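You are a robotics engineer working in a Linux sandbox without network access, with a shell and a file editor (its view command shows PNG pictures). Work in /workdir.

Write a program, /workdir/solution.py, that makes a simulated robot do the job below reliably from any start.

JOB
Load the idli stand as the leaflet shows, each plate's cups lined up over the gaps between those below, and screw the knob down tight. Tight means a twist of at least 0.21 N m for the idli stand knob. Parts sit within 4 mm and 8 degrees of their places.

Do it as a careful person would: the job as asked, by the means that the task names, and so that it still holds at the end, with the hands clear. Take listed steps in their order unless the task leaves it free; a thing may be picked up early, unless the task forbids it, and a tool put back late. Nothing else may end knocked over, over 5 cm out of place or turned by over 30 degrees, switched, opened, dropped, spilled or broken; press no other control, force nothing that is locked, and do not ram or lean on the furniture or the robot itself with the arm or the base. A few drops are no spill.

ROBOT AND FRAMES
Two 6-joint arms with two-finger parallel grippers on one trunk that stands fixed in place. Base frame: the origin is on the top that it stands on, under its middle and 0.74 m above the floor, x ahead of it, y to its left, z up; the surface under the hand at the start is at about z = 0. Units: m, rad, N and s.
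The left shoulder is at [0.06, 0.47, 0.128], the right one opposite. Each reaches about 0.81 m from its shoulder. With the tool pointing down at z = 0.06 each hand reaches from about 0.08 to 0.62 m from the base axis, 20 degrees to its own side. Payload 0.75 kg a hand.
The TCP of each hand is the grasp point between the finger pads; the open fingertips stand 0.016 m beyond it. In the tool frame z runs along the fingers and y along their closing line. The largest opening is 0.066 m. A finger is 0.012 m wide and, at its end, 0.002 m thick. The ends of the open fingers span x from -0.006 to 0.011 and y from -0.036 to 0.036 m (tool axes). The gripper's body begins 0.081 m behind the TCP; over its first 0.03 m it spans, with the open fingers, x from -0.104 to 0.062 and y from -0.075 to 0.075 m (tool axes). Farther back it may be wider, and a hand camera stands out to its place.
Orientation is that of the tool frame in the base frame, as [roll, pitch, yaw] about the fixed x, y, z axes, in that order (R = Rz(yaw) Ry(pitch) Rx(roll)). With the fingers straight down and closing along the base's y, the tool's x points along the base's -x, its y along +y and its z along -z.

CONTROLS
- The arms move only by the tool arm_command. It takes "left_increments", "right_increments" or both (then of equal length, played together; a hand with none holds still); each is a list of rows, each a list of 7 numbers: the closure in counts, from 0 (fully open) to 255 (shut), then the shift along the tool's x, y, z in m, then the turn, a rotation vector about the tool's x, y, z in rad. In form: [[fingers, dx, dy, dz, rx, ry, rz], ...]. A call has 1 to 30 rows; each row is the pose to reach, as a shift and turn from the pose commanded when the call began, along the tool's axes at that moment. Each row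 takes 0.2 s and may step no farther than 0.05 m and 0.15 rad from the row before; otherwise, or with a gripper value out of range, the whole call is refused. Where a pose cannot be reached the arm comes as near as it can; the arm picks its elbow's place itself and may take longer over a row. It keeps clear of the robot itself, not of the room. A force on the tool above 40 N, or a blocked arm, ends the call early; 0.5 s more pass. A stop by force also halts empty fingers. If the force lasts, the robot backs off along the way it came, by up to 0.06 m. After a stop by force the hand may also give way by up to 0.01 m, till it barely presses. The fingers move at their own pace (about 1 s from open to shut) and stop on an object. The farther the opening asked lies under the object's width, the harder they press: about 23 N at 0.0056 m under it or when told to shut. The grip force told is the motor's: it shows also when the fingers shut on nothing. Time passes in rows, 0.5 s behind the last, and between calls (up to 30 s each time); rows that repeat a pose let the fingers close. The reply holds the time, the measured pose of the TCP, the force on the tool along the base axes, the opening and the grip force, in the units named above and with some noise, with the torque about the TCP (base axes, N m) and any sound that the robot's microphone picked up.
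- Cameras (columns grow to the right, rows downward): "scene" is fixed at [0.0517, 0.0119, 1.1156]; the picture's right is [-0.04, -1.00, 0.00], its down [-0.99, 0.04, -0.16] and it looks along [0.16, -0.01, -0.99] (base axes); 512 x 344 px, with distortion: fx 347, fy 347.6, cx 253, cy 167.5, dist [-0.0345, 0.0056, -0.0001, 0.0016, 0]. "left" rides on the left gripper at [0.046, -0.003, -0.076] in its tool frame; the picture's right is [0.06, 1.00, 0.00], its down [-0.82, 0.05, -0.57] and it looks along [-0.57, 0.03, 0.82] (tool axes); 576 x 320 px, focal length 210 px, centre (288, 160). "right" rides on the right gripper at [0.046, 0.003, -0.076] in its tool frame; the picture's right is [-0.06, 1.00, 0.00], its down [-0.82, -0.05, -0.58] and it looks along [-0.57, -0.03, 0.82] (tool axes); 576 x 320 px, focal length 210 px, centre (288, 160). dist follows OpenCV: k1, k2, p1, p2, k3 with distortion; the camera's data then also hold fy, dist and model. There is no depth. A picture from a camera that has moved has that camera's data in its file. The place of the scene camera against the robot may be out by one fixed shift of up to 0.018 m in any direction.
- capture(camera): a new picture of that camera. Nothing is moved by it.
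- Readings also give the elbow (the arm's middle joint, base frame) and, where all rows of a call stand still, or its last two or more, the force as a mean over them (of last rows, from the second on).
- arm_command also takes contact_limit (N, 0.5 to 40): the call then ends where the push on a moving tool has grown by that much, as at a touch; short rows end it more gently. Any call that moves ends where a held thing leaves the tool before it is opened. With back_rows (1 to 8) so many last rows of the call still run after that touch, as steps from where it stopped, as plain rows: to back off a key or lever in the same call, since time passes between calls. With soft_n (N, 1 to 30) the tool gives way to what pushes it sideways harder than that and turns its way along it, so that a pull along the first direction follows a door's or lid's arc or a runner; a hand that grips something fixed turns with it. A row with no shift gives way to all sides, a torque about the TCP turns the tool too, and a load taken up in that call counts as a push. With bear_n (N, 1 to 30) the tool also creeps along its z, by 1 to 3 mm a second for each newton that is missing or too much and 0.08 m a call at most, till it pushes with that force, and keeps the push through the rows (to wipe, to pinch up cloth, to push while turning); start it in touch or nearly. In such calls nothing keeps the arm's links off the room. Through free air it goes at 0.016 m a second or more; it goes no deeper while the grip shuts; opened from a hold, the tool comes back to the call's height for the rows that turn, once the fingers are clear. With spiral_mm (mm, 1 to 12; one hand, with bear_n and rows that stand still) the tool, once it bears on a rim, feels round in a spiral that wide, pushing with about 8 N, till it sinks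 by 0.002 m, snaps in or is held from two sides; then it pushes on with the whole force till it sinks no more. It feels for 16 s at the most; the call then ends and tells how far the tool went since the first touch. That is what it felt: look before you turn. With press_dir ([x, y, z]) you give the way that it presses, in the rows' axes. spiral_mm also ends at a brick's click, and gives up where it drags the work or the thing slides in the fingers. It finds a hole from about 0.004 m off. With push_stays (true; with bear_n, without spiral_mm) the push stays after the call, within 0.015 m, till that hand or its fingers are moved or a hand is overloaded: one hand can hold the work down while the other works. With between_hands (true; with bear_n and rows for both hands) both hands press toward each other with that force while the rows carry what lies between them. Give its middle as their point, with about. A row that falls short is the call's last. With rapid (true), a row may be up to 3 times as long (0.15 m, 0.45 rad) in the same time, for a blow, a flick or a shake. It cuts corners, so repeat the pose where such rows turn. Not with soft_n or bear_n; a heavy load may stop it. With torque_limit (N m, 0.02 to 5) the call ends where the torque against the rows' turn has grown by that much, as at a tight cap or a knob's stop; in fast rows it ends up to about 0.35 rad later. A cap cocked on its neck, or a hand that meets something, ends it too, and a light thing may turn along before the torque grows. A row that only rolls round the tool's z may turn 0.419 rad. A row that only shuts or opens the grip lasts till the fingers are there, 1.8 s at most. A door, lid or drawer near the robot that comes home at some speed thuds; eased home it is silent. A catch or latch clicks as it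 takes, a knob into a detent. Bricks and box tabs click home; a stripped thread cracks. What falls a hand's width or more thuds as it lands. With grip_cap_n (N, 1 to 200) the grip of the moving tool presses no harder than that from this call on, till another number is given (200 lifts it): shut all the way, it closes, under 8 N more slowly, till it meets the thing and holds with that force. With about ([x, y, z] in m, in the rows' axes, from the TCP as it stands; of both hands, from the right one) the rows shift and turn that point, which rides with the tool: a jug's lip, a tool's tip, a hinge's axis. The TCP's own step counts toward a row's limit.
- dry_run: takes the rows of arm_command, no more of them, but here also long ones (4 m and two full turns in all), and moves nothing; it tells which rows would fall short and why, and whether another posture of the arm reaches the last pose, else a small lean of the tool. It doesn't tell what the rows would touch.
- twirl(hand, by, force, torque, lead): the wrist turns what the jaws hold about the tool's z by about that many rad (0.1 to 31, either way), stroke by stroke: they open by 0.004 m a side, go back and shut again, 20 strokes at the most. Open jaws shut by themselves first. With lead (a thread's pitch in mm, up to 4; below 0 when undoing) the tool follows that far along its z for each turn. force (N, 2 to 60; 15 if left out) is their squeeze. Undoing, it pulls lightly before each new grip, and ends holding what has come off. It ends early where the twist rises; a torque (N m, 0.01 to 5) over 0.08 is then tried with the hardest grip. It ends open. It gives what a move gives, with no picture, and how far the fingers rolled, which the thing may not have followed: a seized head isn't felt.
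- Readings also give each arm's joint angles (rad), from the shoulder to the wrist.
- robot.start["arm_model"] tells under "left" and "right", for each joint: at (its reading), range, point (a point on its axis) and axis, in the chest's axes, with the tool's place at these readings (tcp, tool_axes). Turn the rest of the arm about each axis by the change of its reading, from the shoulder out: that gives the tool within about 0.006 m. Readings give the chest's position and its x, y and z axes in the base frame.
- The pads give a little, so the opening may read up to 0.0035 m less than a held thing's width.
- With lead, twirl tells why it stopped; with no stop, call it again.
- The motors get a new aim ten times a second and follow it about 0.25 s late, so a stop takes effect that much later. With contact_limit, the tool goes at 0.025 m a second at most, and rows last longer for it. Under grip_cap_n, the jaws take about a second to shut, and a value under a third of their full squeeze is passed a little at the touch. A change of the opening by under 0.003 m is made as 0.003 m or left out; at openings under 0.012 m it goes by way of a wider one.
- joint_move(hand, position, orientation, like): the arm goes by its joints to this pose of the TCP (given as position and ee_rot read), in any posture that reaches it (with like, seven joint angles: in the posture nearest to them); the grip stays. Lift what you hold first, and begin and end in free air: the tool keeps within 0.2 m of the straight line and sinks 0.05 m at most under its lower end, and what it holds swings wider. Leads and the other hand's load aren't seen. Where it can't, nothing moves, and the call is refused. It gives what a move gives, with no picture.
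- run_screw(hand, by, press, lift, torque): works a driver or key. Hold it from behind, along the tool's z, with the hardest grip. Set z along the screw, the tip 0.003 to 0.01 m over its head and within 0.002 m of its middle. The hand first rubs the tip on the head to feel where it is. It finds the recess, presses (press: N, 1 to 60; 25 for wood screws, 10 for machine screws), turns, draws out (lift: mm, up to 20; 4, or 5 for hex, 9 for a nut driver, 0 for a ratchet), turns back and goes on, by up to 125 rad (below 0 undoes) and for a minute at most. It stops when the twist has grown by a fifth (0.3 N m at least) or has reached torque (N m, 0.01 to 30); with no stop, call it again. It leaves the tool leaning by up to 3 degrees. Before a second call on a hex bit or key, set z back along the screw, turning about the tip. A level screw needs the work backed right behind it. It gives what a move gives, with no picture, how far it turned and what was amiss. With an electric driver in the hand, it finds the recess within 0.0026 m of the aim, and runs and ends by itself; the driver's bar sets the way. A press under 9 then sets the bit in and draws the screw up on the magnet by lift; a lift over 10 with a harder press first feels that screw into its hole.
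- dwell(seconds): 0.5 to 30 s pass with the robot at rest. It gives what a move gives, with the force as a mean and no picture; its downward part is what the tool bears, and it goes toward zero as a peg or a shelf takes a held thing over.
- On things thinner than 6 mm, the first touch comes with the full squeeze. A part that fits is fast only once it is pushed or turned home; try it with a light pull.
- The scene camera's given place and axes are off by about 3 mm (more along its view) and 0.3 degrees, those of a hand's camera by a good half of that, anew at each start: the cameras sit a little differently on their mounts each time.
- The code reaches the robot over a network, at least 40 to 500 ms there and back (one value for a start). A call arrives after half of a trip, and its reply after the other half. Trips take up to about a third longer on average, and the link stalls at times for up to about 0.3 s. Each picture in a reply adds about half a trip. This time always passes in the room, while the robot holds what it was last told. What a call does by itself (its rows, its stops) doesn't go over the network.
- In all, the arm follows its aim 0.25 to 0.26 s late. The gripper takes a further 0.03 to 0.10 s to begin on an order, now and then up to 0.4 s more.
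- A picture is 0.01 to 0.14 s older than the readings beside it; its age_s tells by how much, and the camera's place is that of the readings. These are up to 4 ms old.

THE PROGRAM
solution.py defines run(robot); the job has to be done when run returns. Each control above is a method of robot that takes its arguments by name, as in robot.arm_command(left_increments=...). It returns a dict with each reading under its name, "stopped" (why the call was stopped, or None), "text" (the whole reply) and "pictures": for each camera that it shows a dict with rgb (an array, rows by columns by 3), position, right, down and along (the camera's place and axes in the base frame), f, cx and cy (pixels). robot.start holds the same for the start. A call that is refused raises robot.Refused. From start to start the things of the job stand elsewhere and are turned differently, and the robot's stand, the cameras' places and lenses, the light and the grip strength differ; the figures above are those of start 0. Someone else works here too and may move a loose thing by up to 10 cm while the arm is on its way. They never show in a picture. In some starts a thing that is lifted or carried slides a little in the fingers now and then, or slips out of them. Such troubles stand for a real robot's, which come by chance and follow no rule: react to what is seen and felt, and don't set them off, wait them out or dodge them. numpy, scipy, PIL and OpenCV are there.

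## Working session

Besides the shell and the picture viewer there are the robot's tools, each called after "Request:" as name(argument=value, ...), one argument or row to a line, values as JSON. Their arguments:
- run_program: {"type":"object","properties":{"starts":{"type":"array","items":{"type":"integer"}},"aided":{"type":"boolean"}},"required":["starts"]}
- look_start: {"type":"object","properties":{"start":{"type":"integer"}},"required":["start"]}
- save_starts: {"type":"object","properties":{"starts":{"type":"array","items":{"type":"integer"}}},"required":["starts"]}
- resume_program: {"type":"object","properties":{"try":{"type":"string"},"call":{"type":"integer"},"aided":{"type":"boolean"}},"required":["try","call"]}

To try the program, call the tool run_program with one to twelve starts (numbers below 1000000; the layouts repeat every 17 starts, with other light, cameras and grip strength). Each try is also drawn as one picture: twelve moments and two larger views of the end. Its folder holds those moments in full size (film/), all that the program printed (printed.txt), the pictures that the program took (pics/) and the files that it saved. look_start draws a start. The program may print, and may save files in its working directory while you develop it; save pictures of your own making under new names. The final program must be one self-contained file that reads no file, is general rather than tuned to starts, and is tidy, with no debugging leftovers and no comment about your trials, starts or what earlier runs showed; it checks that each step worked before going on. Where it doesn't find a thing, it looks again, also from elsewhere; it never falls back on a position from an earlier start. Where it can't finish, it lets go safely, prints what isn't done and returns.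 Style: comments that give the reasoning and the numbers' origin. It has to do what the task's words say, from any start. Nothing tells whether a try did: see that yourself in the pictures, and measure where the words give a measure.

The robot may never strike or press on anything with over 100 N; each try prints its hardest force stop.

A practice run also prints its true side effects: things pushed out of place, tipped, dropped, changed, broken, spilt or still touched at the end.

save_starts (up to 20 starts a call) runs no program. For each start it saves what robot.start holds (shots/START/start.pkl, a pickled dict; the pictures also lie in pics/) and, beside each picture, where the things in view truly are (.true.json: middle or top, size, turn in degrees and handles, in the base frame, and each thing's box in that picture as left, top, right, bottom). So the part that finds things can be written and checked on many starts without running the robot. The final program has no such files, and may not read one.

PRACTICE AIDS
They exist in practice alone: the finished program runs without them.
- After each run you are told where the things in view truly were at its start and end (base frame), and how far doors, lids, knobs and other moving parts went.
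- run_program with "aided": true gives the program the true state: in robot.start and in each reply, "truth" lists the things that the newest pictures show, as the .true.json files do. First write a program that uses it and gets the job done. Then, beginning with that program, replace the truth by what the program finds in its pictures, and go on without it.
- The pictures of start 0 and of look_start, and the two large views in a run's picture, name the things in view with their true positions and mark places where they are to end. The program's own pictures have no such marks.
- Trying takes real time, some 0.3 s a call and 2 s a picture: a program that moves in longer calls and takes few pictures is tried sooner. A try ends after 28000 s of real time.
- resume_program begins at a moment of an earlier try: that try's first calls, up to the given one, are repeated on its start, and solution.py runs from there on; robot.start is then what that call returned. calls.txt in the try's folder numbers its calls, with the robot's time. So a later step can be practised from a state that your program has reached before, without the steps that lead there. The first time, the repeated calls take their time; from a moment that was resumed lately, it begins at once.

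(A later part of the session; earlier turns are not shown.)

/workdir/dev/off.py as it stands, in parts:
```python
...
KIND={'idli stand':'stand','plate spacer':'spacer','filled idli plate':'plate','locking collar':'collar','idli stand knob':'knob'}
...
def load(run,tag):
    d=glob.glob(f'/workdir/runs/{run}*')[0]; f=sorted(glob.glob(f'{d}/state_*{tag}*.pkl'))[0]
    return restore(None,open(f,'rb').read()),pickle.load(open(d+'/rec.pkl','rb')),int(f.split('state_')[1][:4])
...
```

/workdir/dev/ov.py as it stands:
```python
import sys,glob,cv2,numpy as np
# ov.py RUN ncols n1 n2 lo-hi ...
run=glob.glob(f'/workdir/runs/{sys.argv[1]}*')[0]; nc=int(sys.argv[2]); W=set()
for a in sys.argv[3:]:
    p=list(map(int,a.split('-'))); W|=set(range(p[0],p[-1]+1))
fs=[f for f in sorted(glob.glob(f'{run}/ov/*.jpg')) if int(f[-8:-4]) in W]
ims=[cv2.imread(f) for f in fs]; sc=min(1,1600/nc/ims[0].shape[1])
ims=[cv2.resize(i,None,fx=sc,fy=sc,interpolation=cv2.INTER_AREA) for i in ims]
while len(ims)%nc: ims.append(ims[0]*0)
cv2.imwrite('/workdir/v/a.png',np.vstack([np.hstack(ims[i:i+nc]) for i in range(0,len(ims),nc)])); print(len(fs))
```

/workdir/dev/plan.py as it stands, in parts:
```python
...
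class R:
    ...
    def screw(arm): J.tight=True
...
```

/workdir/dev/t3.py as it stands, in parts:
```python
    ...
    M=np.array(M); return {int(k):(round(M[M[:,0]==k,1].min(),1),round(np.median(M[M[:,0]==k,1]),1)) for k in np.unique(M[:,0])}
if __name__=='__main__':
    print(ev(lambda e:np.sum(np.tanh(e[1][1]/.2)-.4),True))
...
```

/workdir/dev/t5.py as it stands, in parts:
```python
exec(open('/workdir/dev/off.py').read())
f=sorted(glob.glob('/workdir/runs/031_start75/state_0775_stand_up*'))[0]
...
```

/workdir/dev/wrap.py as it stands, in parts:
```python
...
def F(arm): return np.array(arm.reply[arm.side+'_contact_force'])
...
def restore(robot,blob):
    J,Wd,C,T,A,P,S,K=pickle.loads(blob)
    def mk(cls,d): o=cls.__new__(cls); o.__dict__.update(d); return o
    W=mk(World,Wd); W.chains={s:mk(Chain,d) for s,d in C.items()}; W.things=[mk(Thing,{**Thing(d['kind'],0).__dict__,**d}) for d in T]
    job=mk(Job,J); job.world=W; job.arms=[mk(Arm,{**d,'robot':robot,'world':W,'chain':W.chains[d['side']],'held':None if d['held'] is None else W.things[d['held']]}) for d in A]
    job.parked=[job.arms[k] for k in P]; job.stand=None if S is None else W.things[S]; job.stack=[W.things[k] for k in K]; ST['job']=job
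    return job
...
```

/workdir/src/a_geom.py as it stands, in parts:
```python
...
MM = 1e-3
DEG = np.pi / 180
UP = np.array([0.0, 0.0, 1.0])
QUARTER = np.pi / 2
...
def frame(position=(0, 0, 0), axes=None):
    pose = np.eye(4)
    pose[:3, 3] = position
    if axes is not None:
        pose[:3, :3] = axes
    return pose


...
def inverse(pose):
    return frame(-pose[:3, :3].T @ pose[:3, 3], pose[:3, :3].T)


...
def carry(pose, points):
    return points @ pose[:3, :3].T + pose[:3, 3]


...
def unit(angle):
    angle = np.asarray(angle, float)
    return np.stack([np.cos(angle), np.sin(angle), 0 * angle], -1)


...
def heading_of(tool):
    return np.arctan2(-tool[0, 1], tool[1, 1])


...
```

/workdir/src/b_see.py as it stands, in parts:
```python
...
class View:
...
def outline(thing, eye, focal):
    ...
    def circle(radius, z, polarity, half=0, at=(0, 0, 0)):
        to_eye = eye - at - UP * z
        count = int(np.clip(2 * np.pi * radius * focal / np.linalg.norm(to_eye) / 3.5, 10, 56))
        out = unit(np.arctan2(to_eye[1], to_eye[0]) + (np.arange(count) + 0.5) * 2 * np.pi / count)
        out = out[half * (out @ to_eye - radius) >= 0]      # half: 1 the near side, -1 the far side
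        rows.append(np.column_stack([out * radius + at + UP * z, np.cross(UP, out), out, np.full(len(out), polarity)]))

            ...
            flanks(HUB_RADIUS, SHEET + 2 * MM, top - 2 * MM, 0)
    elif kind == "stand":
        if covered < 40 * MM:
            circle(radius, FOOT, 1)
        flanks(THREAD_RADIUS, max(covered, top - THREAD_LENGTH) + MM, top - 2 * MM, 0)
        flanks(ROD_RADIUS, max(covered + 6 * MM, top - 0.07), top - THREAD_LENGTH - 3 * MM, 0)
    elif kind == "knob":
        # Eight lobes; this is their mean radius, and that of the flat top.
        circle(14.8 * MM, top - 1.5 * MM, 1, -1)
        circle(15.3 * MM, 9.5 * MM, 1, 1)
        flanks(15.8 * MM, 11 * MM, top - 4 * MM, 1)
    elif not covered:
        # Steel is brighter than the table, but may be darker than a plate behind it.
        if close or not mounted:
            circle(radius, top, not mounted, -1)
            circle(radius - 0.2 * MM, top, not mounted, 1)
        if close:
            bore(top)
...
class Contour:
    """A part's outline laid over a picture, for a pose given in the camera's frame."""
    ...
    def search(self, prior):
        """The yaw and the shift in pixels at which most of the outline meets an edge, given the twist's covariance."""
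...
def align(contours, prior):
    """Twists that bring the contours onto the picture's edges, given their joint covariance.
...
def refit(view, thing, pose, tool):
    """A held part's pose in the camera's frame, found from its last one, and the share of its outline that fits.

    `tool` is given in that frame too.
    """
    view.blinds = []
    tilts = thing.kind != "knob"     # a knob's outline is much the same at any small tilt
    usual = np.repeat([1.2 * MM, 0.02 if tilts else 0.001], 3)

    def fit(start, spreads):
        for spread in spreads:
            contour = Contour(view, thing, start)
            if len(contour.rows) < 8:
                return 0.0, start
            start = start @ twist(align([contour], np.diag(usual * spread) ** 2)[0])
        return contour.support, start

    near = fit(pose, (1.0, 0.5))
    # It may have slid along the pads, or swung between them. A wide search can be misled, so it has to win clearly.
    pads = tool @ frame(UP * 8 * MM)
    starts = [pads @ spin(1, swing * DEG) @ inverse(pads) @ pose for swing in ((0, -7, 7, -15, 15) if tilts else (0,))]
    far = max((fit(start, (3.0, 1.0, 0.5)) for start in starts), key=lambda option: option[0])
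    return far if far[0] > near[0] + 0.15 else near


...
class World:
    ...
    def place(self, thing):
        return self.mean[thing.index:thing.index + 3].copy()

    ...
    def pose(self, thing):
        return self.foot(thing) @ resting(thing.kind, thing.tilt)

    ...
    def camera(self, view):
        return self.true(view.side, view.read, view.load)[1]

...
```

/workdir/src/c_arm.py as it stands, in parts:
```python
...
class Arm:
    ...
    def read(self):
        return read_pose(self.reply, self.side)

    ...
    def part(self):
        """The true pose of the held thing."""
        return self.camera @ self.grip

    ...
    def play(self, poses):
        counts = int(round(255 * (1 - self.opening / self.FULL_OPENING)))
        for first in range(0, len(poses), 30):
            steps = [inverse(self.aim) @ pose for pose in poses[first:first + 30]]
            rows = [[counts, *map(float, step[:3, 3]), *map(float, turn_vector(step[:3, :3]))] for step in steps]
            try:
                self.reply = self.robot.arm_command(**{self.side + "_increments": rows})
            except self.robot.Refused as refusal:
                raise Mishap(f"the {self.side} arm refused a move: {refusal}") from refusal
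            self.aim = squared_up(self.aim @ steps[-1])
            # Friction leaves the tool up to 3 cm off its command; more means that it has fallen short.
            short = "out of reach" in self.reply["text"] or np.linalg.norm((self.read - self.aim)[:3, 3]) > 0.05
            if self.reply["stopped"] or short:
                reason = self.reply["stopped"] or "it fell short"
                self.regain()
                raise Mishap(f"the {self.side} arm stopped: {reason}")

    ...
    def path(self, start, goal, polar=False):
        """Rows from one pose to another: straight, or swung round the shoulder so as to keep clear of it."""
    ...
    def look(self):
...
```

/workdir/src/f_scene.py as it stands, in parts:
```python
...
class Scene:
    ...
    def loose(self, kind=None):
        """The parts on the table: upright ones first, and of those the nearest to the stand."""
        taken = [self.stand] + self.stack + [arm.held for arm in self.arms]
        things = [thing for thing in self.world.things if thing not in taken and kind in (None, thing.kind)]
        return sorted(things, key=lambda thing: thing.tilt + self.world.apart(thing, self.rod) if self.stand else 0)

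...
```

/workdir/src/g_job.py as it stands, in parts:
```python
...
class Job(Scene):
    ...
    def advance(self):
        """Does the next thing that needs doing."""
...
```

```bash
cd /workdir && n=$(grep -n "THREAD 9" runs/033_start90/trace.txt | head -1 | cut -d: -f1); sed -n "$((n-45)),$((n+30))p" runs/033_start90/trace.txt | grep -v " step " | cut -c1-420; grep -n "STROKE\|roll 0.40" runs/033_start90/trace.txt | head -22 | cut -c1-260; python dev/ov.py 033_start90 2 715 719 722 736 && echo ok
```

```text
[678 1006]  look r dtool [0.   0.02 0.02] seen kn90 st100 pl*77 missed 
[678 1006]  grip collar d [-0.04 -0.01 -0.08] [-0.31  0.1  -0.  ] support 0.97 n 67 in tool [ 7.44  1.05 18.61] axis [-0.54 -0.   -0.84] w 26.4 tilt 0.3 <collar [0.251, 0.037] z0.175 y-148.0 t1>
[681 1009]  look r dtool [0.   0.01 0.02] seen kn95 pl*76 missed 
[681 1009]  grip collar d [ 0.01  0.02 -0.02] [-0.02  0.03  0.  ] support 0.97 n 67 in tool [ 7.43  1.05 18.65] axis [-0.54 -0.   -0.84] w 26.4 tilt 0.2 <collar [0.249, 0.036] z0.166 y-147.0 t1>
[685 1014] SEAT 8
[688 1017]  look r dtool [0.   0.01 0.01] seen kn100 st67 pl*53 missed 
[688 1017]  grip collar d [-0.15 -0.32  0.01] [ 0.2  -0.82  0.  ] support 0.93 n 60 in tool [ 7.68  1.25 18.49] axis [-0.54  0.01 -0.84] w 26.4 tilt 0.8 <collar [0.249, 0.036] z0.144 y-148.0 t1>
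[691 1021]  fingers r 0.042 w 42.3 f 0.0
[692 1023]  move r [246.5   37.72 183.8 ] miss [-0.57 -0.85 -6.08] q [ 1.25  0.48  1.28 -0.11  0.82  0.01] 
[693 1024]  fingers r 0.066 w 66.1 f 0.0
[694 1024]  look r dtool [0.   0.   0.01] seen kn89 st88 pl*76 co*80(0.7) missed 
[695 1026]  move r [246.24  37.36 225.  ] miss [-0.25  0.42 -5.32] q [ 1.25  0.47  1.15 -0.1   0.97  0.  ] 
[696 1028]  move r [215.96 -36.37 219.68] miss [ 2.57  0.46 -1.47] q [ 1.25  0.2   1.51 -0.11  0.87  0.02] 
[697 1028]  look r dtool [-0.01 -0.01  0.01] seen kn88 pl*78 co*87 missed 
[697 1028] STATE plate* [246.3  42.   81.5] 0.3 | plate* [246.   42.8  49.3] 44.4 | plate* [245.5  42.4  17.4] 89.6 | plate* [245.7  42.  113.7] 46.3 | stand [245.9  42.2   0.2] 89.9 | knob [ 89.1 208.1   0.2] 59.7 | collar* [246.3  42.4 140. ] 60.0 | spacer* [246.2  42.6  12. ] 74.7 | spacer* [246.3  42.3  75.8] 30.4 | spacer* [246.4  42.5  44. ] 0.2 | spacer* [246.4  42.2 108.1] 75.5
[697 1028] TRUTH stand [0.248, 0.036] 0.0 y87.0 t0 | spacer [0.248, 0.037] 0.044 y21.0 t0 | plate [0.248, 0.037] 0.049 y44.0 t0 | spacer [0.248, 0.037] 0.012 y33.0 t0 | plate [0.247, 0.036] 0.017 y89.0 t0 | spacer [0.248, 0.037] 0.076 y67.0 t0 | plate [0.248, 0.036] 0.081 y0.0 t0 | spacer [0.249, 0.036] 0.108 y2.0 t0 | plate [0.248, 0.037] 0.113 y46.0 t0 | collar [0.249, 0.037] 0.14 y33.0 t0 | knob [0.093, 0.203] 0.0
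[697 1028] TAKE 9 left knob [ 89.12 208.05   0.15] heading -83 lean 0 merit 1.00
[698 1034]  move r [ 220. -370.  270.] miss [-0.99 -1.38  3.12] q [ 0.53 -0.41  1.78 -0.03  1.69 -0.84] 
[699 1038]  move l [ 89.12 208.05 210.  ] miss [ 1.39  0.53 -0.05] q [-1.45 -0.11  1.77 -0.01  1.47  0.02] 
[700 1038]  watch r dtool [-0.   -0.11  0.1 ] seen pl*75(0.8) missed 
[701 1041]  move l [ 89.12 208.05  67.65] miss [ 0.49 -2.14 -0.4 ] q [-1.45  0.05  2.11 -0.    0.95  0.01] 
[702 1041]  look l dtool [-0.05  0.03  0.06] seen kn93 missed 
[705 1044]  look l dtool [-0.05  0.01 -0.02] seen kn97 missed 
[709 1050]  fingers l 0.000 w 29.0 f 32.8
[711 1052]  move l [ 89.41 207.02  54.8 ] miss [-0.64 -1.04  1.08] q [-1.45  0.08  2.13 -0.01  0.9   0.02] <knob [0.094, 0.203] z0.033 y-15.0 t1>
[712 1052]  look l dtool [0. 0. 0.] seen  missed 
[712 1052]  grip knob d [-1.52 -1.65 -0.39] [ 0. -0. -0.] support 1.00 n 39 in tool [-1.1   0.27 23.02] axis [-0.01  0.   -1.  ] w 29.0 tilt 0.5 <knob [0.094, 0.203] z0.033 y-15.0 t1>
[713 1055]  move l [ 88.77 205.97 210.  ] miss [-2.21  1.39  1.25] q [-1.46 -0.13  1.77 -0.01  1.45  0.01] <knob [0.091, 0.204] z0.188 y-15.0 t1>
[713 1055] THREAD 9
[714 1058]  move l [202.87 144.79 210.  ] miss [-1.67 -0.77  0.05] q [-1.16  0.19  1.45 -0.01  1.48  0.05] <knob [0.206, 0.14] z0.187 y0.0 t0>
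[715 1058]  look l dtool [0.01 0.01 0.03] seen pl*89 missed 
[715 1058]  grip knob d [-0.19 -0.3  -1.03] [-0. -0.  0.] support 1.00 n 39 in tool [-1.42  0.4  24.09] axis [-0.01  0.   -1.  ] w 29.0 tilt 0.2 <knob [0.206, 0.14] z0.187 y0.0 t0>
[716 1058]  watch r dtool [ 0.01 -0.1   0.1 ] seen pl*76 missed 
[717 1061]  move l [244.88  43.38 210.  ] miss [-0.93  0.73 -2.39] q [-1.16  0.58  0.92 -0.01  1.62  0.04] <knob [0.248, 0.04] z0.184 y0.0 t0>
[719 1062]  look l dtool [-0.02  0.04  0.25] seen pl*77 co*100 missed 
[719 1062]  grip knob d [-0.5  -0.43 -0.61] [ 0. -0. -0.] support 1.00 n 40 in tool [-1.99  0.44 24.83] axis [-0.01  0.   -1.  ] w 29.0 tilt 0.2 <knob [0.248, 0.039] z0.173 y0.0 t0>
[722 1065]  look l dtool [0.02 0.01 0.06] seen pl*80 missed 
[722 1065]  grip knob d [-0.23 -0.06 -0.32] [-0. -0. -0.] support 1.00 n 40 in tool [-2.19  0.34 25.17] axis [-0.01  0.   -1.  ] w 29.0 tilt 0.1 <knob [0.248, 0.039] z0.168 y0.0 t0>
[735 1081]  move l [244.67  43.73 199.15] miss [-0.73  0.55 -1.92] q [-1.16  0.58  0.96 -0.01  1.59  0.04] <knob [0.248, 0.04] z0.174 y0.0 t0>
[736 1081]  look l dtool [-0.01  0.01  0.06] seen pl*79 missed 
[736 1081]  grip knob d [ 0.02 -0.12 -0.1 ] [0. 0. 0.] support 1.00 n 40 in tool [-2.22  0.45 25.3 ] axis [-0.01  0.   -1.  ] w 29.0 tilt 0.3 <knob [0.248, 0.04] z0.174 y0.0 t0>
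[739 1084]  look l dtool [-0.   -0.    0.03] seen pl*80 missed 
961:[813 1167]  roll 0.40 None [243.5  40.7 181.9] [ 2.4 -5.   1.7] T 0.02 w 0.029 q5 -0.443 aim 0.445 st [0.248, 0.036] y-93 | pl 0.017 y-1 | pl 0.049 y-46 | pl 0.081 y0 | pl 0.113 y46 | co 0.14 y-147 | kn 0.158 y-23 t1
962:[814 1168]  roll 0.40 None [243.4  40.7 181.6] [ 4.5 -9.8  4.2] T 0.05 w 0.029 q5 -0.843 aim 0.845 st [0.248, 0.036] y-93 | pl 0.017 y-1 | pl 0.049 y-46 | pl 0.081 y0 | pl 0.113 y46 | co 0.14 y-147 | kn 0.157 y-46 t1
963:[815 1170]  roll 0.40 None [243.2  40.8 181.4] [ 4.7 -8.8  5.6] T 0.05 w 0.029 q5 -1.243 aim 1.245 st [0.248, 0.036] y-93 | pl 0.017 y-1 | pl 0.049 y-46 | pl 0.081 y0 | pl 0.113 y46 | co 0.14 y-147 | kn 0.157 y-69 t1
964:[816 1171]  roll 0.40 None [243.2  41.  180.9] [ 1.7 -2.9  0.7] T 0.02 w 0.029 q5 -1.639 aim 1.645 st [0.248, 0.036] y-93 | pl 0.017 y-1 | pl 0.049 y-46 | pl 0.081 y0 | pl 0.113 y46 | co 0.14 y-147 | kn 0.157 y-92 t1
965:[817 1173]  roll 0.40 None [243.1  41.2 180.9] [-1.5  5.5 -2.9] T 0.01 w 0.029 q5 -2.04 aim 2.045 st [0.248, 0.036] y-93 | pl 0.017 y-1 | pl 0.049 y-46 | pl 0.081 y0 | pl 0.113 y46 | co 0.14 y-147 | kn 0.157 y-115 t1
969:[821 1176] STROKE twist 0.018 knob [245.87  41.09 156.39] yaw 136.0
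976:[830 1189]  roll 0.40 None [244.5  41.2 179. ] [-8.  15.   5.6] T 0.06 w 0.029 q5 1.913 aim -1.904 st [0.248, 0.036] y-93 | pl 0.017 y-1 | pl 0.049 y-46 | pl 0.081 y0 | pl 0.113 y46 | co 0.14 y-147 | kn 0.156 y-157
977:[831 1190]  roll 0.40 None [244.5  41.  178.9] [-8.  16.3  5.9] T 0.09 w 0.029 q5 1.513 aim -1.504 st [0.248, 0.036] y-93 | pl 0.017 y-1 | pl 0.049 y-46 | pl 0.081 y0 | pl 0.113 y46 | co 0.14 y-147 | kn 0.156 y180
978:[832 1192]  roll 0.40 None [244.5  40.7 178.8] [-2.2  3.  14.1] T 0.06 w 0.029 q5 1.117 aim -1.104 st [0.248, 0.036] y-93 | pl 0.017 y-1 | pl 0.049 y-46 | pl 0.081 y0 | pl 0.113 y46 | co 0.14 y-147 | kn 0.156 y157
979:[833 1193]  roll 0.40 None [244.6  40.2 178.8] [-1.3  0.8 15.4] T 0.03 w 0.029 q5 0.716 aim -0.704 st [0.248, 0.036] y-93 | pl 0.017 y-1 | pl 0.049 y-46 | pl 0.081 y0 | pl 0.113 y46 | co 0.14 y-147 | kn 0.156 y134
980:[834 1194]  roll 0.40 None [244.5  40.  178.7] [-6.7 11.1  8.3] T 0.06 w 0.029 q5 0.309 aim -0.304 st [0.248, 0.036] y-93 | pl 0.017 y-1 | pl 0.049 y-46 | pl 0.081 y0 | pl 0.113 y46 | co 0.14 y-147 | kn 0.156 y111
981:[835 1196]  roll 0.40 None [244.3  39.8 178.5] [-0.6 -1.  16.6] T 0.03 w 0.029 q5 -0.084 aim 0.096 st [0.248, 0.036] y-93 | pl 0.017 y-1 | pl 0.049 y-46 | pl 0.081 y0 | pl 0.113 y46 | co 0.14 y-147 | kn 0.156 y88
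982:[836 1197]  roll 0.40 None [244.1  40.  178.4] [-7.9 14.8  5.8] T 0.05 w 0.029 q5 -0.49 aim 0.496 st [0.248, 0.036] y-93 | pl 0.017 y-1 | pl 0.049 y-46 | pl 0.081 y0 | pl 0.113 y46 | co 0.14 y-147 | kn 0.156 y65
983:[837 1199]  roll 0.40 None [243.9  40.  178.2] [ 1.1 -7.1 19.5] T 0.08 w 0.029 q5 -0.887 aim 0.896 st [0.248, 0.036] y-93 | pl 0.017 y-1 | pl 0.049 y-46 | pl 0.081 y0 | pl 0.113 y46 | co 0.14 y-147 | kn 0.156 y42
984:[838 1200]  roll 0.40 None [243.8  40.1 178.2] [-3.4  2.9 13.9] T 0.09 w 0.029 q5 -1.29 aim 1.296 st [0.248, 0.036] y-93 | pl 0.017 y-1 | pl 0.049 y-46 | pl 0.081 y0 | pl 0.113 y46 | co 0.14 y-147 | kn 0.155 y19
985:[839 1202]  roll 0.40 None [243.7  40.3 178.1] [-2.6  3.6 13.4] T 0.1 w 0.029 q5 -1.684 aim 1.696 st [0.248, 0.036] y-93 | pl 0.017 y-1 | pl 0.049 y-46 | pl 0.081 y0 | pl 0.113 y46 | co 0.14 y-147 | kn 0.155 y-4
986:[840 1203]  roll 0.40 None [243.7  40.5 178. ] [-3.5  2.7 13.3] T 0.07 w 0.029 q5 -2.091 aim 2.096 st [0.248, 0.036] y-93 | pl 0.017 y-1 | pl 0.049 y-46 | pl 0.081 y0 | pl 0.113 y46 | co 0.14 y-147 | kn 0.155 y-27
990:[844 1207] STROKE twist 0.061 knob [246.25  40.78 155.7 ] yaw 136.0
999:[855 1222]  roll 0.40 None [244.9  40.3 179.2] [-4.2  9.9 -0.1] T 0.09 w 0.029 q5 1.915 aim -1.910 st [0.248, 0.036] y-93 | pl 0.017 y-1 | pl 0.049 y-46 | pl 0.081 y0 | pl 0.113 y46 | co 0.14 y-147 | kn 0.155 y-67
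1000:[856 1223]  roll 0.40 None [244.9  40.3 179.1] [-4.4  9.8 -0.3] T 0.05 w 0.029 q5 1.515 aim -1.510 st [0.248, 0.036] y-93 | pl 0.017 y-1 | pl 0.049 y-46 | pl 0.081 y0 | pl 0.113 y46 | co 0.14 y-147 | kn 0.155 y-90
1001:[857 1224]  roll 0.40 None [245.1  40.1 178.8] [-1.3  1.2 -0.5] T 0.06 w 0.029 q5 1.114 aim -1.110 st [0.248, 0.036] y-93 | pl 0.017 y-1 | pl 0.049 y-46 | pl 0.081 y0 | pl 0.113 y46 | co 0.14 y-147 | kn 0.155 y-113
1002:[858 1226]  roll 0.40 None [245.   39.9 178.7] [ 0.  -0.3  1.8] T 0.06 w 0.029 q5 0.712 aim -0.710 st [0.248, 0.036] y-93 | pl 0.017 y-1 | pl 0.049 y-46 | pl 0.081 y0 | pl 0.113 y46 | co 0.14 y-147 | kn 0.155 y-136
4
ok
```

View /workdir/v/a.png

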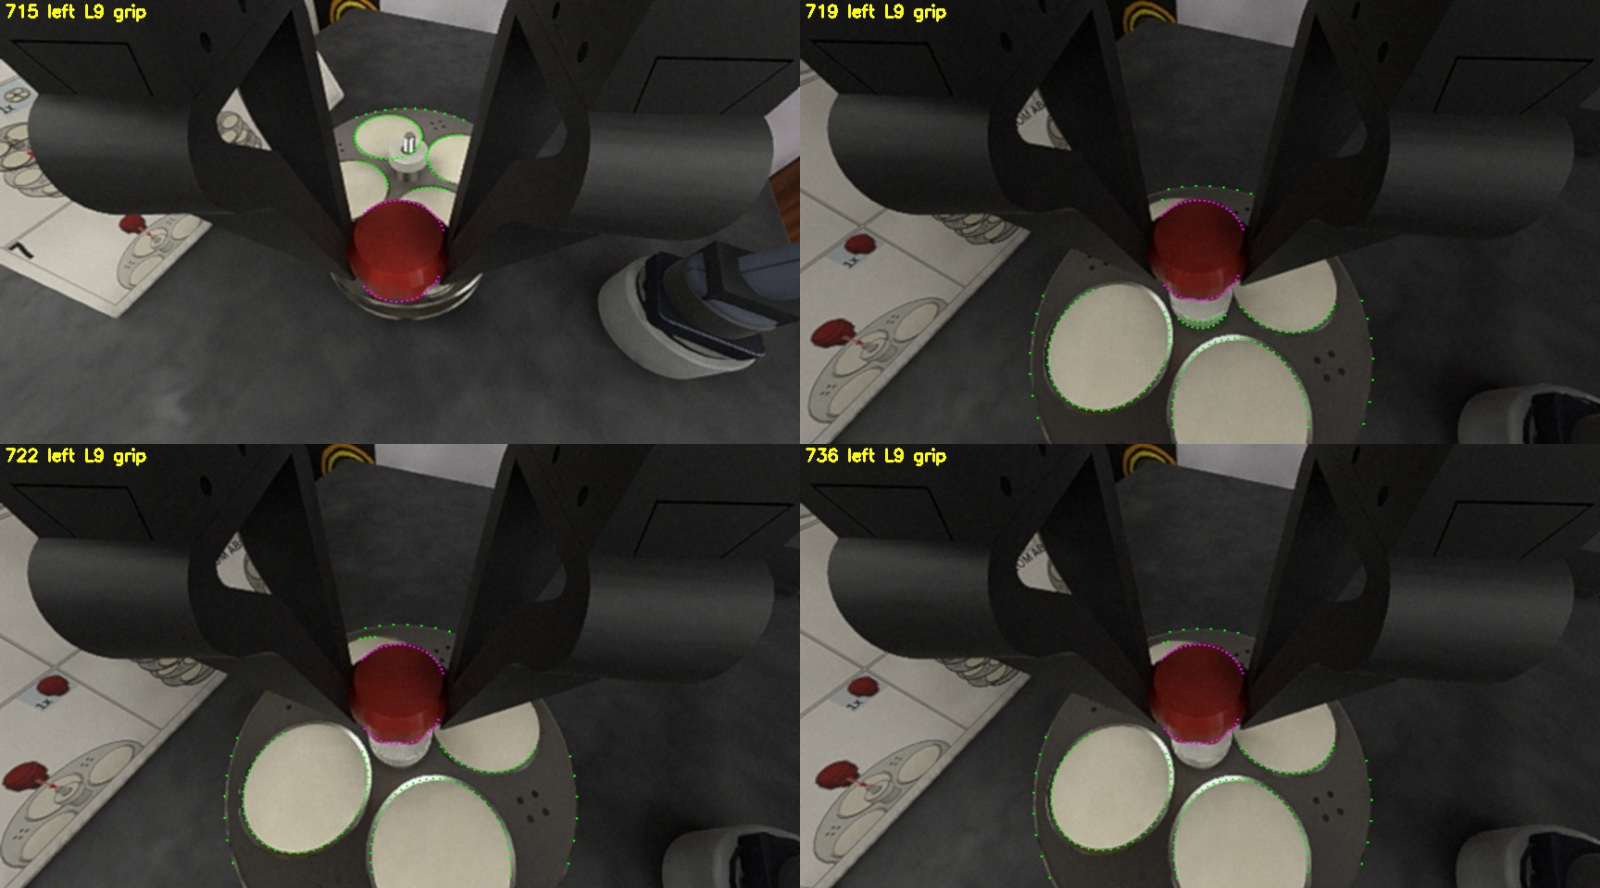

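```bash
cd /workdir && cat dev/off.py; ls runs/033_start90/*.pkl; python - <<'E'
import pickle
R=pickle.load(open('/workdir/runs/033_start90/rec.pkl','rb'))
n,kw,o=R[722]; print(n,kw,o.keys()); print([t for t in o['truth'] if 'knob' in t['name']])
E
```

```text
import pickle,glob,sys
exec(''.join(open(f).read() for f in sorted(glob.glob('/workdir/src/[a-g]_*.py'))))
_w=open('/workdir/dev/wrap.py').read(); exec(_w[_w.index('def restore'):_w.index("hook(Scene,'__init__'")]); ST={}
KIND={'idli stand':'stand','plate spacer':'spacer','filled idli plate':'plate','locking collar':'collar','idli stand knob':'knob'}
np.set_printoptions(precision=3,suppress=True,linewidth=200)
def load(run,tag):
    d=glob.glob(f'/workdir/runs/{run}*')[0]; f=sorted(glob.glob(f'{d}/state_*{tag}*.pkl'))[0]
    return restore(None,open(f,'rb').read()),pickle.load(open(d+'/rec.pkl','rb')),int(f.split('state_')[1][:4])
def views(job,R,lo,hi=10**6):
    out=[]
    for n,(name,kw,o) in enumerate(R):
        if name=='capture' and lo<=n<=hi and kw['camera']!='scene':
            s=kw['camera']; p=dict(o['pictures'][s]); p['rgb']=cv2.imdecode(p['rgb'],1)
            w=next(x[2][s+'_width'] for x in R[n::-1] if isinstance(x[2],dict) and s+'_width' in x[2])
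            v=View(p,s,job.world.chains[s],w,0.0); v.rgb=p['rgb']; v.n=n; out.append(v)
    return out
def truth(R):
    T={}
    return [o['truth'] for _,_,o in R if isinstance(o,dict) and o.get('truth')][-1]
def sheet(ims,nc,name='a'):
    ims=list(ims)
    while len(ims)%nc: ims.append(ims[0]*0)
    cv2.imwrite(f'/workdir/v/{name}.png',np.vstack([np.hstack(ims[i:i+nc]) for i in range(0,len(ims),nc)]))
runs/033_start90/rec.pkl
runs/033_start90/state_0697_advance.pkl
runs/033_start90/state_0811_screw.pkl
runs/033_start90/state_1039_recover.pkl
capture {'camera': 'left'} dict_keys(['stopped', 'text', 'taken', 'truth', 'pictures'])
[{'name': 'idli stand knob', 'centre': [0.248, 0.039, 0.181], 'size': [0.033, 0.033, 0.026], 'yaw': 0.0, 'tilt': 0, 'foot_top_z': [0.168, 0.194]}]
```

```bash
cd /workdir && cat > dev/t7.py <<'E'
exec(open('/workdir/dev/off.py').read())
import os
def cases():
    out=[]
    for d in sorted(glob.glob('/workdir/runs/02[69]_*')+glob.glob('/workdir/runs/03[13-9]_*')):
        S=sorted(glob.glob(d+'/state_*screw.pkl'))
        if not S or '029_start66' in d: continue
        hi=int(S[0].split('state_')[1][:4]); A=[f for f in sorted(glob.glob(d+'/state_*advance.pkl')) if int(f.split('state_')[1][:4])<hi]
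        cache='/tmp/k_'+os.path.basename(d)+'.pkl'
        if not os.path.exists(cache):
            lo=int(A[-1].split('state_')[1][:4]); R=pickle.load(open(d+'/rec.pkl','rb'))
            pickle.dump((open(A[-1],'rb').read(),R[lo+1:hi+1]),open(cache,'wb'))
        out.append((os.path.basename(d),cache))
    return out
class Fake:
    def capture(s,camera): return s.o
def replay(cache,before=None,fit=None):
    blob,R=pickle.load(open(cache,'rb')); F=Fake(); job=restore(F,blob); W=job.world
    job.__dict__.setdefault('barred',[]); job.__dict__.setdefault('astray',set())
    knob=job.loose('knob')[0]; rows=[]; k=0
    side=next(key[:-11] for n,kw,o in R if n=='arm_command' for key,v in kw.items() if v[0][0]==255)
    arm=next(a for a in job.arms if a.side==side)
    for n,kw,o in R:
        if not isinstance(o,dict): continue
        if n!='capture':
            if side+'_increments' in kw:
                arm.reply=o
                if kw[side+'_increments'][0][0]==255 and not arm.held: arm.held,arm.grip=knob,inverse(arm.camera)@W.pose(knob); arm.first=arm.grip
            continue
        if kw['camera']!=side: continue
        p=dict(o['pictures'][side]); p['rgb']=cv2.imdecode(p['rgb'],1); F.o={'pictures':{side:p}}
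        if not arm.held: job.look(arm); continue
        if before: before(job,arm,k)
        view,seen=job.look(arm)
        arm.grip=(fit or (lambda job,arm,view,k: refit(view,arm.held,arm.grip,inverse(arm.camera)@arm.tool)[1]))(job,arm,view,k); k+=1
        T={KIND.get(t['name']):t for t in sorted(o['truth'],key=lambda t:t['foot_top_z'][0])}
        if 'knob' not in T or k<3: continue
        allT=[t for _,_,oo in R if isinstance(oo,dict) for t in oo.get('truth') or [] if KIND.get(t['name'])=='collar' or KIND.get(t['name'])=='plate' and t['centre'][2]>.08]
        rod=np.mean([t['centre'][:2] for t in allT],axis=0)
        true=np.array(T['knob']['centre'][:2])-rod; est=(arm.part[:3,3]-job.rod)[:2]; h=heading_of(arm.tool)
        e=est-true; rows.append((1e3*e@unit(h)[:2],1e3*e@unit(h+QUARTER)[:2],1e3*(arm.part[2,3]-T['knob']['foot_top_z'][0]),arm.width*1e3))
    return np.array(rows)
def evaluate(before=None,fit=None,show=True):
    E=[]
    for name,c in cases():
        r=replay(c,before,fit)
        if len(r): E.append(r[:2].mean(0))
        if show and len(r): print(name,r[:2].mean(0).round(1),len(r))
    E=np.array(E); print('mean',E.mean(0).round(2),'sd',E.std(0).round(2),'max',abs(E).max(0).round(1),'radial max',np.sort(np.hypot(E[:,0],E[:,1]))[-5:].round(1))
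    return E
if __name__=='__main__': evaluate()
E
time python dev/t7.py
```

```text
026_start28 [ 0.8  1.  -0.8 31.4] 2
026_start29 [-1.1 -0.6  0.3 29.1] 2
026_start34 [ 0.7 -0.2 -0.2 29.4] 2
026_start35 [ 1.2  0.3 -1.4 29.8] 2
026_start36 [ 0.1  0.1 -0.6 30. ] 2
026_start39 [ 2.1 -0.3 -1.3 29.8] 2
026_start41 [ 1.6  1.  -0.6 29.2] 4
026_start43 [ 2.2  1.8 -2.4 29.3] 2
026_start44 [ 1.2  0.7 -2.3 29.1] 2
026_start45 [ 0.6 -0.8  0.  31.3] 2
029_start63 [ 1.5  0.  -0.7 30.1] 2
029_start65 [ 1.8 -0.4 -0.7 29.3] 2
031_start60 [-1.2 -1.6 -0.1 31.2] 2
031_start64 [ 1.1 -1.8 -1.3 29. ] 2
031_start66 [ 0.9  1.4 -0.1 29.6] 2
031_start74 [ 0.5  0.4 -1.2 29.4] 2
031_start76 [-0.1  0.1 -1.3 30.9] 2
031_start77 [ 0.8  0.8 -0.4 29.4] 2
033_start85 [-0.3  0.5 -0.3 29.5] 2
033_start86 [-0.2  0.1  0.5 31.5] 2
033_start87 [ 1.7 -0.2  0.1 29.4] 2
033_start88 [ 0.6  0.2 -0.  31.5] 2
033_start89 [ 0.2 -2.5 -2.4 31.2] 4
033_start90 [ 2.9 -1.3 -1.5 29. ] 12
033_start91 [ 0.9 -1.4  0.5 29.1] 2
033_start92 [ 1.3  0.  -2.1 29.2] 2
033_start93 [ 2.3 -0.7 -2.9 29.7] 2
033_start94 [ 2.2  0.7 -1.2 29.3] 2
033_start95 [-0.2  0.6 -0.2 31.3] 4
033_start96 [-0.2  0.4 -1.  30.2] 2
mean [ 0.87 -0.04 -0.85 29.94] sd [0.98 0.94 0.9  0.87] max [ 2.9  2.5  2.9 31.5] radial max [2.3 2.4 2.5 2.8 3.2]
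real	0m9.211s
user	0m8.229s
sys	0m0.956s
```

```bash
cd /workdir && cat > dev/t8.py <<'E'
exec(open('/workdir/dev/t7.py').read().split("if __name__")[0])
def loosen(a,kk=1):
    def f(job,arm,k):
        if k>=kk: job.world.loosen([job.stand]+job.stack,[a*MM,a*MM,0,0])
    return f
def fit_z(job,arm,view,k):
    g=refit(view,arm.held,arm.grip,inverse(arm.camera)@arm.tool)[1]
    # slide along the ray back to the first height in the tool
    T=inverse(arm.tool)@arm.camera; p=carry(g,UP*17*MM); z0=carry(T@arm.first,UP*17*MM)[2]
    s=(z0-T[2,3])/(T[2,:3]@p)
    return frame(p*(s-1))@g
for name,b,f in (('base',None,None),('loosen1',loosen(1),None),('loosen2',loosen(2,2),None),('z',None,fit_z),('z+loosen',loosen(1),fit_z)):
    print(name); E=evaluate(b,f,name=='z+loosen')
E
time python dev/t8.py; for f in runs/033*/trace.txt; do echo $f; grep " grip " $f | awk '{k=$4; i=index($0,"in tool ["); s=substr($0,i+9); split(s,a," "); printf "%s%.1f ", substr(k,1,1), a[2]}' | cut -c1-420; echo; done 2>/dev/null | head -8
```

```text
base
mean [ 0.87 -0.04 -0.85 29.94] sd [0.98 0.94 0.9  0.87] max [ 2.9  2.5  2.9 31.5] radial max [2.3 2.4 2.5 2.8 3.2]
loosen1
mean [ 1.14 -0.1  -0.9  29.94] sd [1.03 0.93 0.9  0.87] max [ 2.9  2.4  2.9 31.5] radial max [2.4 2.7 2.7 3.  3.2]
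loosen2
mean [ 1.06 -0.08 -0.87 29.94] sd [1.04 0.93 0.9  0.87] max [ 3.   2.4  2.9 31.5] radial max [2.4 2.7 2.7 3.  3.1]
z
mean [-0.1  -0.02  0.81 29.94] sd [0.86 0.96 0.56 0.87] max [ 1.9  2.4  3.1 31.5] radial max [1.8 1.9 2.2 2.4 2.8]
z+loosen
026_start28 [ 0.6  0.7  0.1 31.4] 2
026_start29 [-1.  -0.5  0.6 29.1] 2
026_start34 [ 0.4 -0.2  0.5 29.4] 2
026_start35 [ 0.6  0.2  0.4 29.8] 2
026_start36 [-0.4  0.   1.1 30. ] 2
026_start39 [ 0.7 -0.3  0.8 29.8] 2
026_start41 [-0.   1.1  3.  29.2] 4
026_start43 [ 0.3  1.7  0.5 29.3] 2
026_start44 [-0.5  0.7  0.5 29.1] 2
026_start45 [ 0.6 -0.9  0.7 31.3] 2
029_start63 [ 1.  -0.2  0.8 30.1] 2
029_start65 [ 1.6 -0.5  0.8 29.3] 2
031_start60 [-1.8 -1.6  0.7 31.2] 2
031_start64 [ 0.4 -1.9  0.9 29. ] 2
031_start66 [ 0.7  1.2  0.8 29.6] 2
031_start74 [-0.3  0.4  1.  29.4] 2
031_start76 [-1.3  0.2  0.3 30.9] 2
031_start77 [-0.1  0.8  1.1 29.4] 2
033_start85 [-0.5  0.7  0.9 29.5] 2
033_start86 [-0.4  0.   1.3 31.5] 2
033_start87 [ 1.1 -0.3  1.5 29.4] 2
033_start88 [ 0.8  0.4  0.4 31.5] 2
033_start89 [-1.7 -2.3  0.4 31.2] 4
033_start90 [ 1.6 -1.4  0.7 29. ] 12
033_start91 [ 1.  -1.6  0.9 29.1] 2
033_start92 [ 0.2  0.6  0.6 29.2] 2
033_start93 [ 1.1 -0.7  0.3 29.7] 2
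033_start94 [ 1.9  0.5  0.1 29.3] 2
033_start95 [-0.7  0.4  1.2 31.3] 4
033_start96 [-0.3  0.3 -0.  30.2] 2
mean [ 0.18 -0.08  0.76 29.94] sd [0.93 0.94 0.54 0.87] max [ 1.9  2.3  3.  31.5] radial max [1.9 2.  2.2 2.4 2.9]
runs/033_start85/trace.txt
k0.4 k0.7 s0.2 s0.1 s0.2 s0.2 s0.3 p0.1 p0.1 p0.1 p0.1 p0.4 s1.1 s1.1 s1.1 s1.1 s0.9 p0.9 p0.9 p0.8 p0.8 p0.9 s1.1 s1.1 s1.1 s1.1 s0.7 p0.2 p0.1 p0.1 p0.1 p0.1 s0.9 s0.9 s1.1 s1.1 s1.1 s1.1 s1.0 p1.0 p0.7 p0.7 p0.7 p0.7 c0.9 c1.0 c0.9 c0.9 c1.0 k0.1 k0.1 k0.2 k0.1 

runs/033_start86/trace.txt
k1.0 k1.0 s0.2 s0.3 s0.2 s0.1 s0.0 s0.1 s-0.1 p0.0 p0.0 p-0.0 p-0.0 p0.0 s0.2 s0.2 s0.2 s0.2 s0.0 p0.4 p0.4 p0.4 p0.5 p0.5 s0.2 s0.1 s0.0 s0.0 s0.3 p0.2 p0.5 p0.4 p0.4 p0.4 s0.1 s0.3 s0.3 s0.3 s0.4 s0.3 s0.3 p0.4 p0.4 p0.5 p0.4 p0.5 c0.2 c0.3 c0.3 c0.2 c0.3 k0.0 k0.1 k0.3 k0.3 

runs/033_start87/trace.txt
k1.0 k1.3 s1.5 s1.4 s1.4 s1.4 s1.3 p1.2 p1.0 p0.7 p0.7 p1.1 s1.1 s1.1 s1.1 s1.1 s1.2 s1.2 s1.2 s1.2 s1.2 s1.2 s1.2 s1.2 s1.3 p0.9 p1.0 p1.0 p1.0 p1.0 s1.0 s1.1 s0.9 s0.9 s1.0 p1.2 p1.5 p1.4 p1.4 p1.3 s0.9 s0.9 s0.7 s0.7 s1.0 p0.9 p0.8 p0.8 p0.8 p0.7 c1.5 c1.5 c1.6 c1.6 c1.6 c1.6 c1.6 c1.6 c1.6 c1.6 c1.6 c1.6 c1.5 c1.5 c1.5 c1.5 c1.4 k1.8 k1.8 k1.6 k1.6 
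real	0m29.804s
user	0m29.270s
sys	0m0.616s
```

```bash
cd /workdir && cat > dev/t8.py <<'E'
src=open('/workdir/dev/t7.py').read().split("if __name__")[0]
exec(src)
B=open('/workdir/src/b_see.py').read()
def variant(dr,sz,show=False):
    s=B.replace('circle(14.8 * MM, top - 1.5 * MM, 1, -1)',f'circle({14.8-dr} * MM, top - 1.5 * MM, 1, -1)').replace('circle(15.3 * MM, 9.5 * MM, 1, 1)',f'circle({15.3-dr} * MM, 9.5 * MM, 1, 1)')
    s=s.replace("    usual = np.repeat([1.2 * MM, 0.02 if tilts else 0.001], 3)\n",f"    usual = np.repeat([1.2 * MM, 0.02 if tilts else 0.001], 3); usual[2]={sz}*MM\n")
    exec(s,globals()); print(dr,sz); evaluate(show=show)
for dr,sz in ((0.25,1.2),(0.4,1.2),(0,0.4),(0.25,0.4),(0.25,0.6)): variant(dr,sz,(dr,sz)==(0.25,0.6))
E
time python dev/t8.py
```

```text
0.25 1.2
mean [ 0.27 -0.02  0.2  29.94] sd [0.99 0.96 0.9  0.87] max [ 2.5  2.4  1.8 31.5] radial max [1.8 2.3 2.4 2.5 2.9]
0.4 1.2
mean [-0.1  -0.    0.83 29.94] sd [0.98 0.98 0.89 0.87] max [ 2.2  2.4  2.3 31.5] radial max [2.  2.1 2.6 2.6 2.7]
0 0.4
mean [ 0.36 -0.03  0.03 29.94] sd [0.89 0.96 0.58 0.87] max [ 2.5  2.3  1.2 31.5] radial max [2.  2.  2.3 2.4 2.8]
0.25 0.4
mean [ 0.01 -0.01  0.63 29.94] sd [0.89 0.96 0.59 0.87] max [ 2.1  2.3  1.8 31.5] radial max [1.8 2.  2.3 2.5 2.6]
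0.25 0.6
026_start28 [ 0.   1.   0.4 31.4] 2
026_start29 [-1.7 -0.6  1.3 29.1] 2
026_start34 [ 0.1 -0.2  0.9 29.4] 2
026_start35 [ 0.4  0.4 -0.1 29.8] 2
026_start36 [-0.6  0.1  0.7 30. ] 2
026_start39 [ 1.2 -0.3  0.2 29.8] 2
026_start41 [ 0.6  1.1  1.1 29.2] 4
026_start43 [ 1.1  1.8 -0.8 29.3] 2
026_start44 [ 0.2  0.8 -0.6 29.1] 2
026_start45 [-0.1 -0.7  1.2 31.3] 2
029_start63 [ 0.7  0.1  0.6 30.1] 2
029_start65 [ 1.1 -0.4  0.5 29.3] 2
031_start60 [-1.8 -1.5  0.8 31.2] 2
031_start64 [ 0.3 -1.8  0.1 29. ] 2
031_start66 [ 0.4  1.6  1.  29.6] 2
031_start74 [-0.5  0.4  0.3 29.4] 2
031_start76 [-0.9  0.2 -0.  30.9] 2
031_start77 [-0.1  0.8  0.8 29.4] 2
033_start85 [-0.4  0.7  0.8 29.5] 2
033_start86 [-0.8  0.1  1.7 31.5] 2
033_start87 [ 0.8 -0.2  1.5 29.4] 2
033_start88 [ 0.   0.2  1.  31.5] 2
033_start89 [-0.7 -2.5 -0.9 31.2] 4
033_start90 [ 2.3 -1.5 -0.  29. ] 12
033_start91 [ 0.4 -1.3  1.5 29.1] 2
033_start92 [ 0.4  0.1 -0.5 29.2] 2
033_start93 [ 1.3 -0.6 -1.1 29.7] 2
033_start94 [ 1.6  0.7 -0.1 29.3] 2
033_start95 [-1.   0.6  1.1 31.3] 4
033_start96 [-1.   0.5  0.3 30.2] 2
mean [ 0.11 -0.02  0.46 29.94] sd [0.93 0.97 0.73 0.87] max [ 2.3  2.5  1.7 31.5] radial max [1.8 2.1 2.4 2.6 2.7]
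real	0m33.278s
user	0m32.148s
sys	0m0.627s
```

```bash
cd /workdir && cat > dev/t9.py <<'E'
exec(open('/workdir/dev/t7.py').read().split("if __name__")[0])
import re
for name,c in cases():
    L=open(f'/workdir/runs/{name}/trace.txt').read().split('\n'); Y={}
    for l in L:
        m=re.search(r'TAKE (\d+) (\w+) (\w+)',l)
        if m: side=m[2]; lv=m[1]
        m=re.search(r'grip (\w+) .* in tool \[(.*?)\]',l)
        if m: Y.setdefault((side,m[1] if m[1]!='collar' else 'spacer'),[]).append(float(m[2].split()[1]))
    info={}
    def fit(job,arm,view,k):
        g=refit(view,arm.held,arm.grip,inverse(arm.camera)@arm.tool)[1]
        if k==3:
            W=job.world; h=heading_of(arm.tool); lat=unit(h+QUARTER)
            # the plate alone, freely
            c=Contour(view,job.marker,inverse(W.camera(view))@W.pose(job.marker)); m=align([c],np.diag([2*MM,2*MM,.3*MM,.002,.002,.02])**2)[0]
            info.update(pl=1e3*(W.place(job.marker)-job.rod)@lat,co=1e3*(W.place(job.stack[-1])-job.rod)@lat,free=1e3*(W.pose(job.marker)[:3,:3]@m[:3])@lat,side=arm.side,h=h/DEG,tilt=np.dot(arm.part[:3,2],lat)/DEG)
            info['true']=None
        return g
    r=replay(c,None,fit); s=info['side']
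    print(name,s[0],'h %4.0f'%info['h'],'lat err %5.1f'%r[:2,1].mean(),'knob y %5.1f spacer y %5.1f plate y %5.1f'%(Y[s,'knob'][-1],np.median(Y.get((s,'spacer'),[np.nan])),np.median(Y.get((s,'plate'),[np.nan]))),'| plate-rod %5.1f collar-rod %5.1f free %5.1f tilt %.1f'%(info['pl'],info['co'],info['free'],info['tilt']))
E
python dev/t9.py
```

```text
026_start28 r h   60 lat err   1.0 knob y   0.1 spacer y   0.1 plate y  -0.1 | plate-rod  -0.4 collar-rod  -0.1 free  -0.0 tilt 0.2
026_start29 r h   52 lat err  -0.6 knob y   0.9 spacer y   1.0 plate y   0.7 | plate-rod   0.0 collar-rod   0.1 free  -0.2 tilt -0.1
026_start34 l h  -52 lat err  -0.2 knob y   0.1 spacer y   0.1 plate y  -0.3 | plate-rod   0.3 collar-rod   0.0 free   0.1 tilt -0.3
026_start35 r h   60 lat err   0.3 knob y   0.9 spacer y   0.8 plate y   0.9 | plate-rod  -0.5 collar-rod   0.3 free  -0.2 tilt -0.0
026_start36 r h   53 lat err   0.1 knob y   0.3 spacer y   0.7 plate y   0.9 | plate-rod   0.2 collar-rod   0.0 free   0.2 tilt -0.2
026_start39 l h  -60 lat err  -0.3 knob y   1.5 spacer y   1.3 plate y   1.1 | plate-rod  -0.3 collar-rod   0.4 free   0.0 tilt 0.1
026_start41 r h   60 lat err   1.0 knob y   0.3 spacer y   0.0 plate y   0.2 | plate-rod  -0.2 collar-rod  -0.0 free   0.1 tilt -0.2
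026_start43 l h  -60 lat err   1.8 knob y   2.0 spacer y   1.7 plate y   1.5 | plate-rod   0.7 collar-rod  -0.0 free   0.1 tilt -0.3
026_start44 r h  -30 lat err   0.7 knob y   0.8 spacer y   0.8 plate y   1.0 | plate-rod   0.0 collar-rod   0.2 free   0.1 tilt 0.3
026_start45 r h   60 lat err  -0.8 knob y  -0.5 spacer y  -0.6 plate y  -0.7 | plate-rod  -0.1 collar-rod   0.1 free  -0.2 tilt -0.1
029_start63 r h   52 lat err   0.0 knob y  -0.4 spacer y  -0.4 plate y  -0.3 | plate-rod  -0.2 collar-rod   0.2 free   0.3 tilt 0.2
029_start65 l h   38 lat err  -0.4 knob y  -1.3 spacer y  -1.1 plate y  -1.2 | plate-rod   0.1 collar-rod  -0.2 free  -0.2 tilt 0.1
031_start60 l h   89 lat err  -1.6 knob y   0.1 spacer y   0.2 plate y   0.4 | plate-rod   0.5 collar-rod  -0.1 free  -0.1 tilt 0.0
031_start64 r h   60 lat err  -1.8 knob y  -0.4 spacer y  -0.3 plate y  -0.3 | plate-rod  -0.7 collar-rod   0.1 free   0.2 tilt -0.1
031_start66 r h   52 lat err   1.4 knob y   0.2 spacer y   0.2 plate y   0.2 | plate-rod  -0.1 collar-rod   0.3 free   0.0 tilt 0.4
031_start74 r h   53 lat err   0.4 knob y   0.0 spacer y   0.0 plate y   0.2 | plate-rod  -0.1 collar-rod  -0.0 free   0.0 tilt 0.0
031_start76 r h  -53 lat err   0.1 knob y  -0.3 spacer y   0.2 plate y   0.1 | plate-rod  -0.1 collar-rod  -0.1 free  -0.1 tilt 0.1
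031_start77 l h  -52 lat err   0.8 knob y   1.1 spacer y   1.2 plate y   1.2 | plate-rod  -0.5 collar-rod   0.3 free   0.0 tilt -0.0
033_start85 r h   68 lat err   0.5 knob y   0.1 spacer y   0.2 plate y   0.1 | plate-rod  -0.5 collar-rod  -0.0 free  -0.1 tilt -0.2
033_start86 r h   67 lat err   0.1 knob y   0.3 spacer y   0.2 plate y   0.1 | plate-rod   0.2 collar-rod   0.3 free   0.0 tilt -0.0
033_start87 l h  -67 lat err  -0.2 knob y   1.6 spacer y   1.6 plate y   1.2 | plate-rod  -0.0 collar-rod   0.3 free   0.1 tilt -0.1
033_start88 r h   60 lat err   0.2 knob y  -0.2 spacer y  -0.3 plate y  -0.4 | plate-rod   0.2 collar-rod   0.0 free  -0.4 tilt -0.1
033_start89 l h   90 lat err  -2.5 knob y  -1.0 spacer y  -0.5 plate y  -0.5 | plate-rod   0.2 collar-rod   0.2 free  -0.1 tilt -0.1
033_start90 l h  -68 lat err  -1.3 knob y   0.3 spacer y   0.4 plate y  -0.1 | plate-rod  -0.2 collar-rod   0.4 free  -0.1 tilt 0.1
033_start91 r h  113 lat err  -1.4 knob y  -1.2 spacer y  -1.3 plate y  -1.6 | plate-rod   0.2 collar-rod  -0.3 free   0.4 tilt -0.4
033_start92 r h   30 lat err   0.0 knob y   0.5 spacer y   0.6 plate y   0.7 | plate-rod  -0.0 collar-rod   0.0 free  -0.5 tilt 0.3
033_start93 r h   60 lat err  -0.7 knob y  -1.0 spacer y  -0.8 plate y  -0.9 | plate-rod   0.2 collar-rod  -0.1 free   0.1 tilt -0.1
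033_start94 l h   30 lat err   0.7 knob y  -1.8 spacer y  -1.7 plate y  -1.9 | plate-rod  -0.4 collar-rod  -0.1 free   0.6 tilt 0.4
033_start95 r h   53 lat err   0.6 knob y   1.0 spacer y   0.9 plate y   0.7 | plate-rod   0.2 collar-rod  -0.1 free   0.1 tilt 0.1
033_start96 r h   59 lat err   0.4 knob y   0.6 spacer y   0.4 plate y   0.3 | plate-rod  -0.2 collar-rod   0.1 free   0.4 tilt -0.1
```

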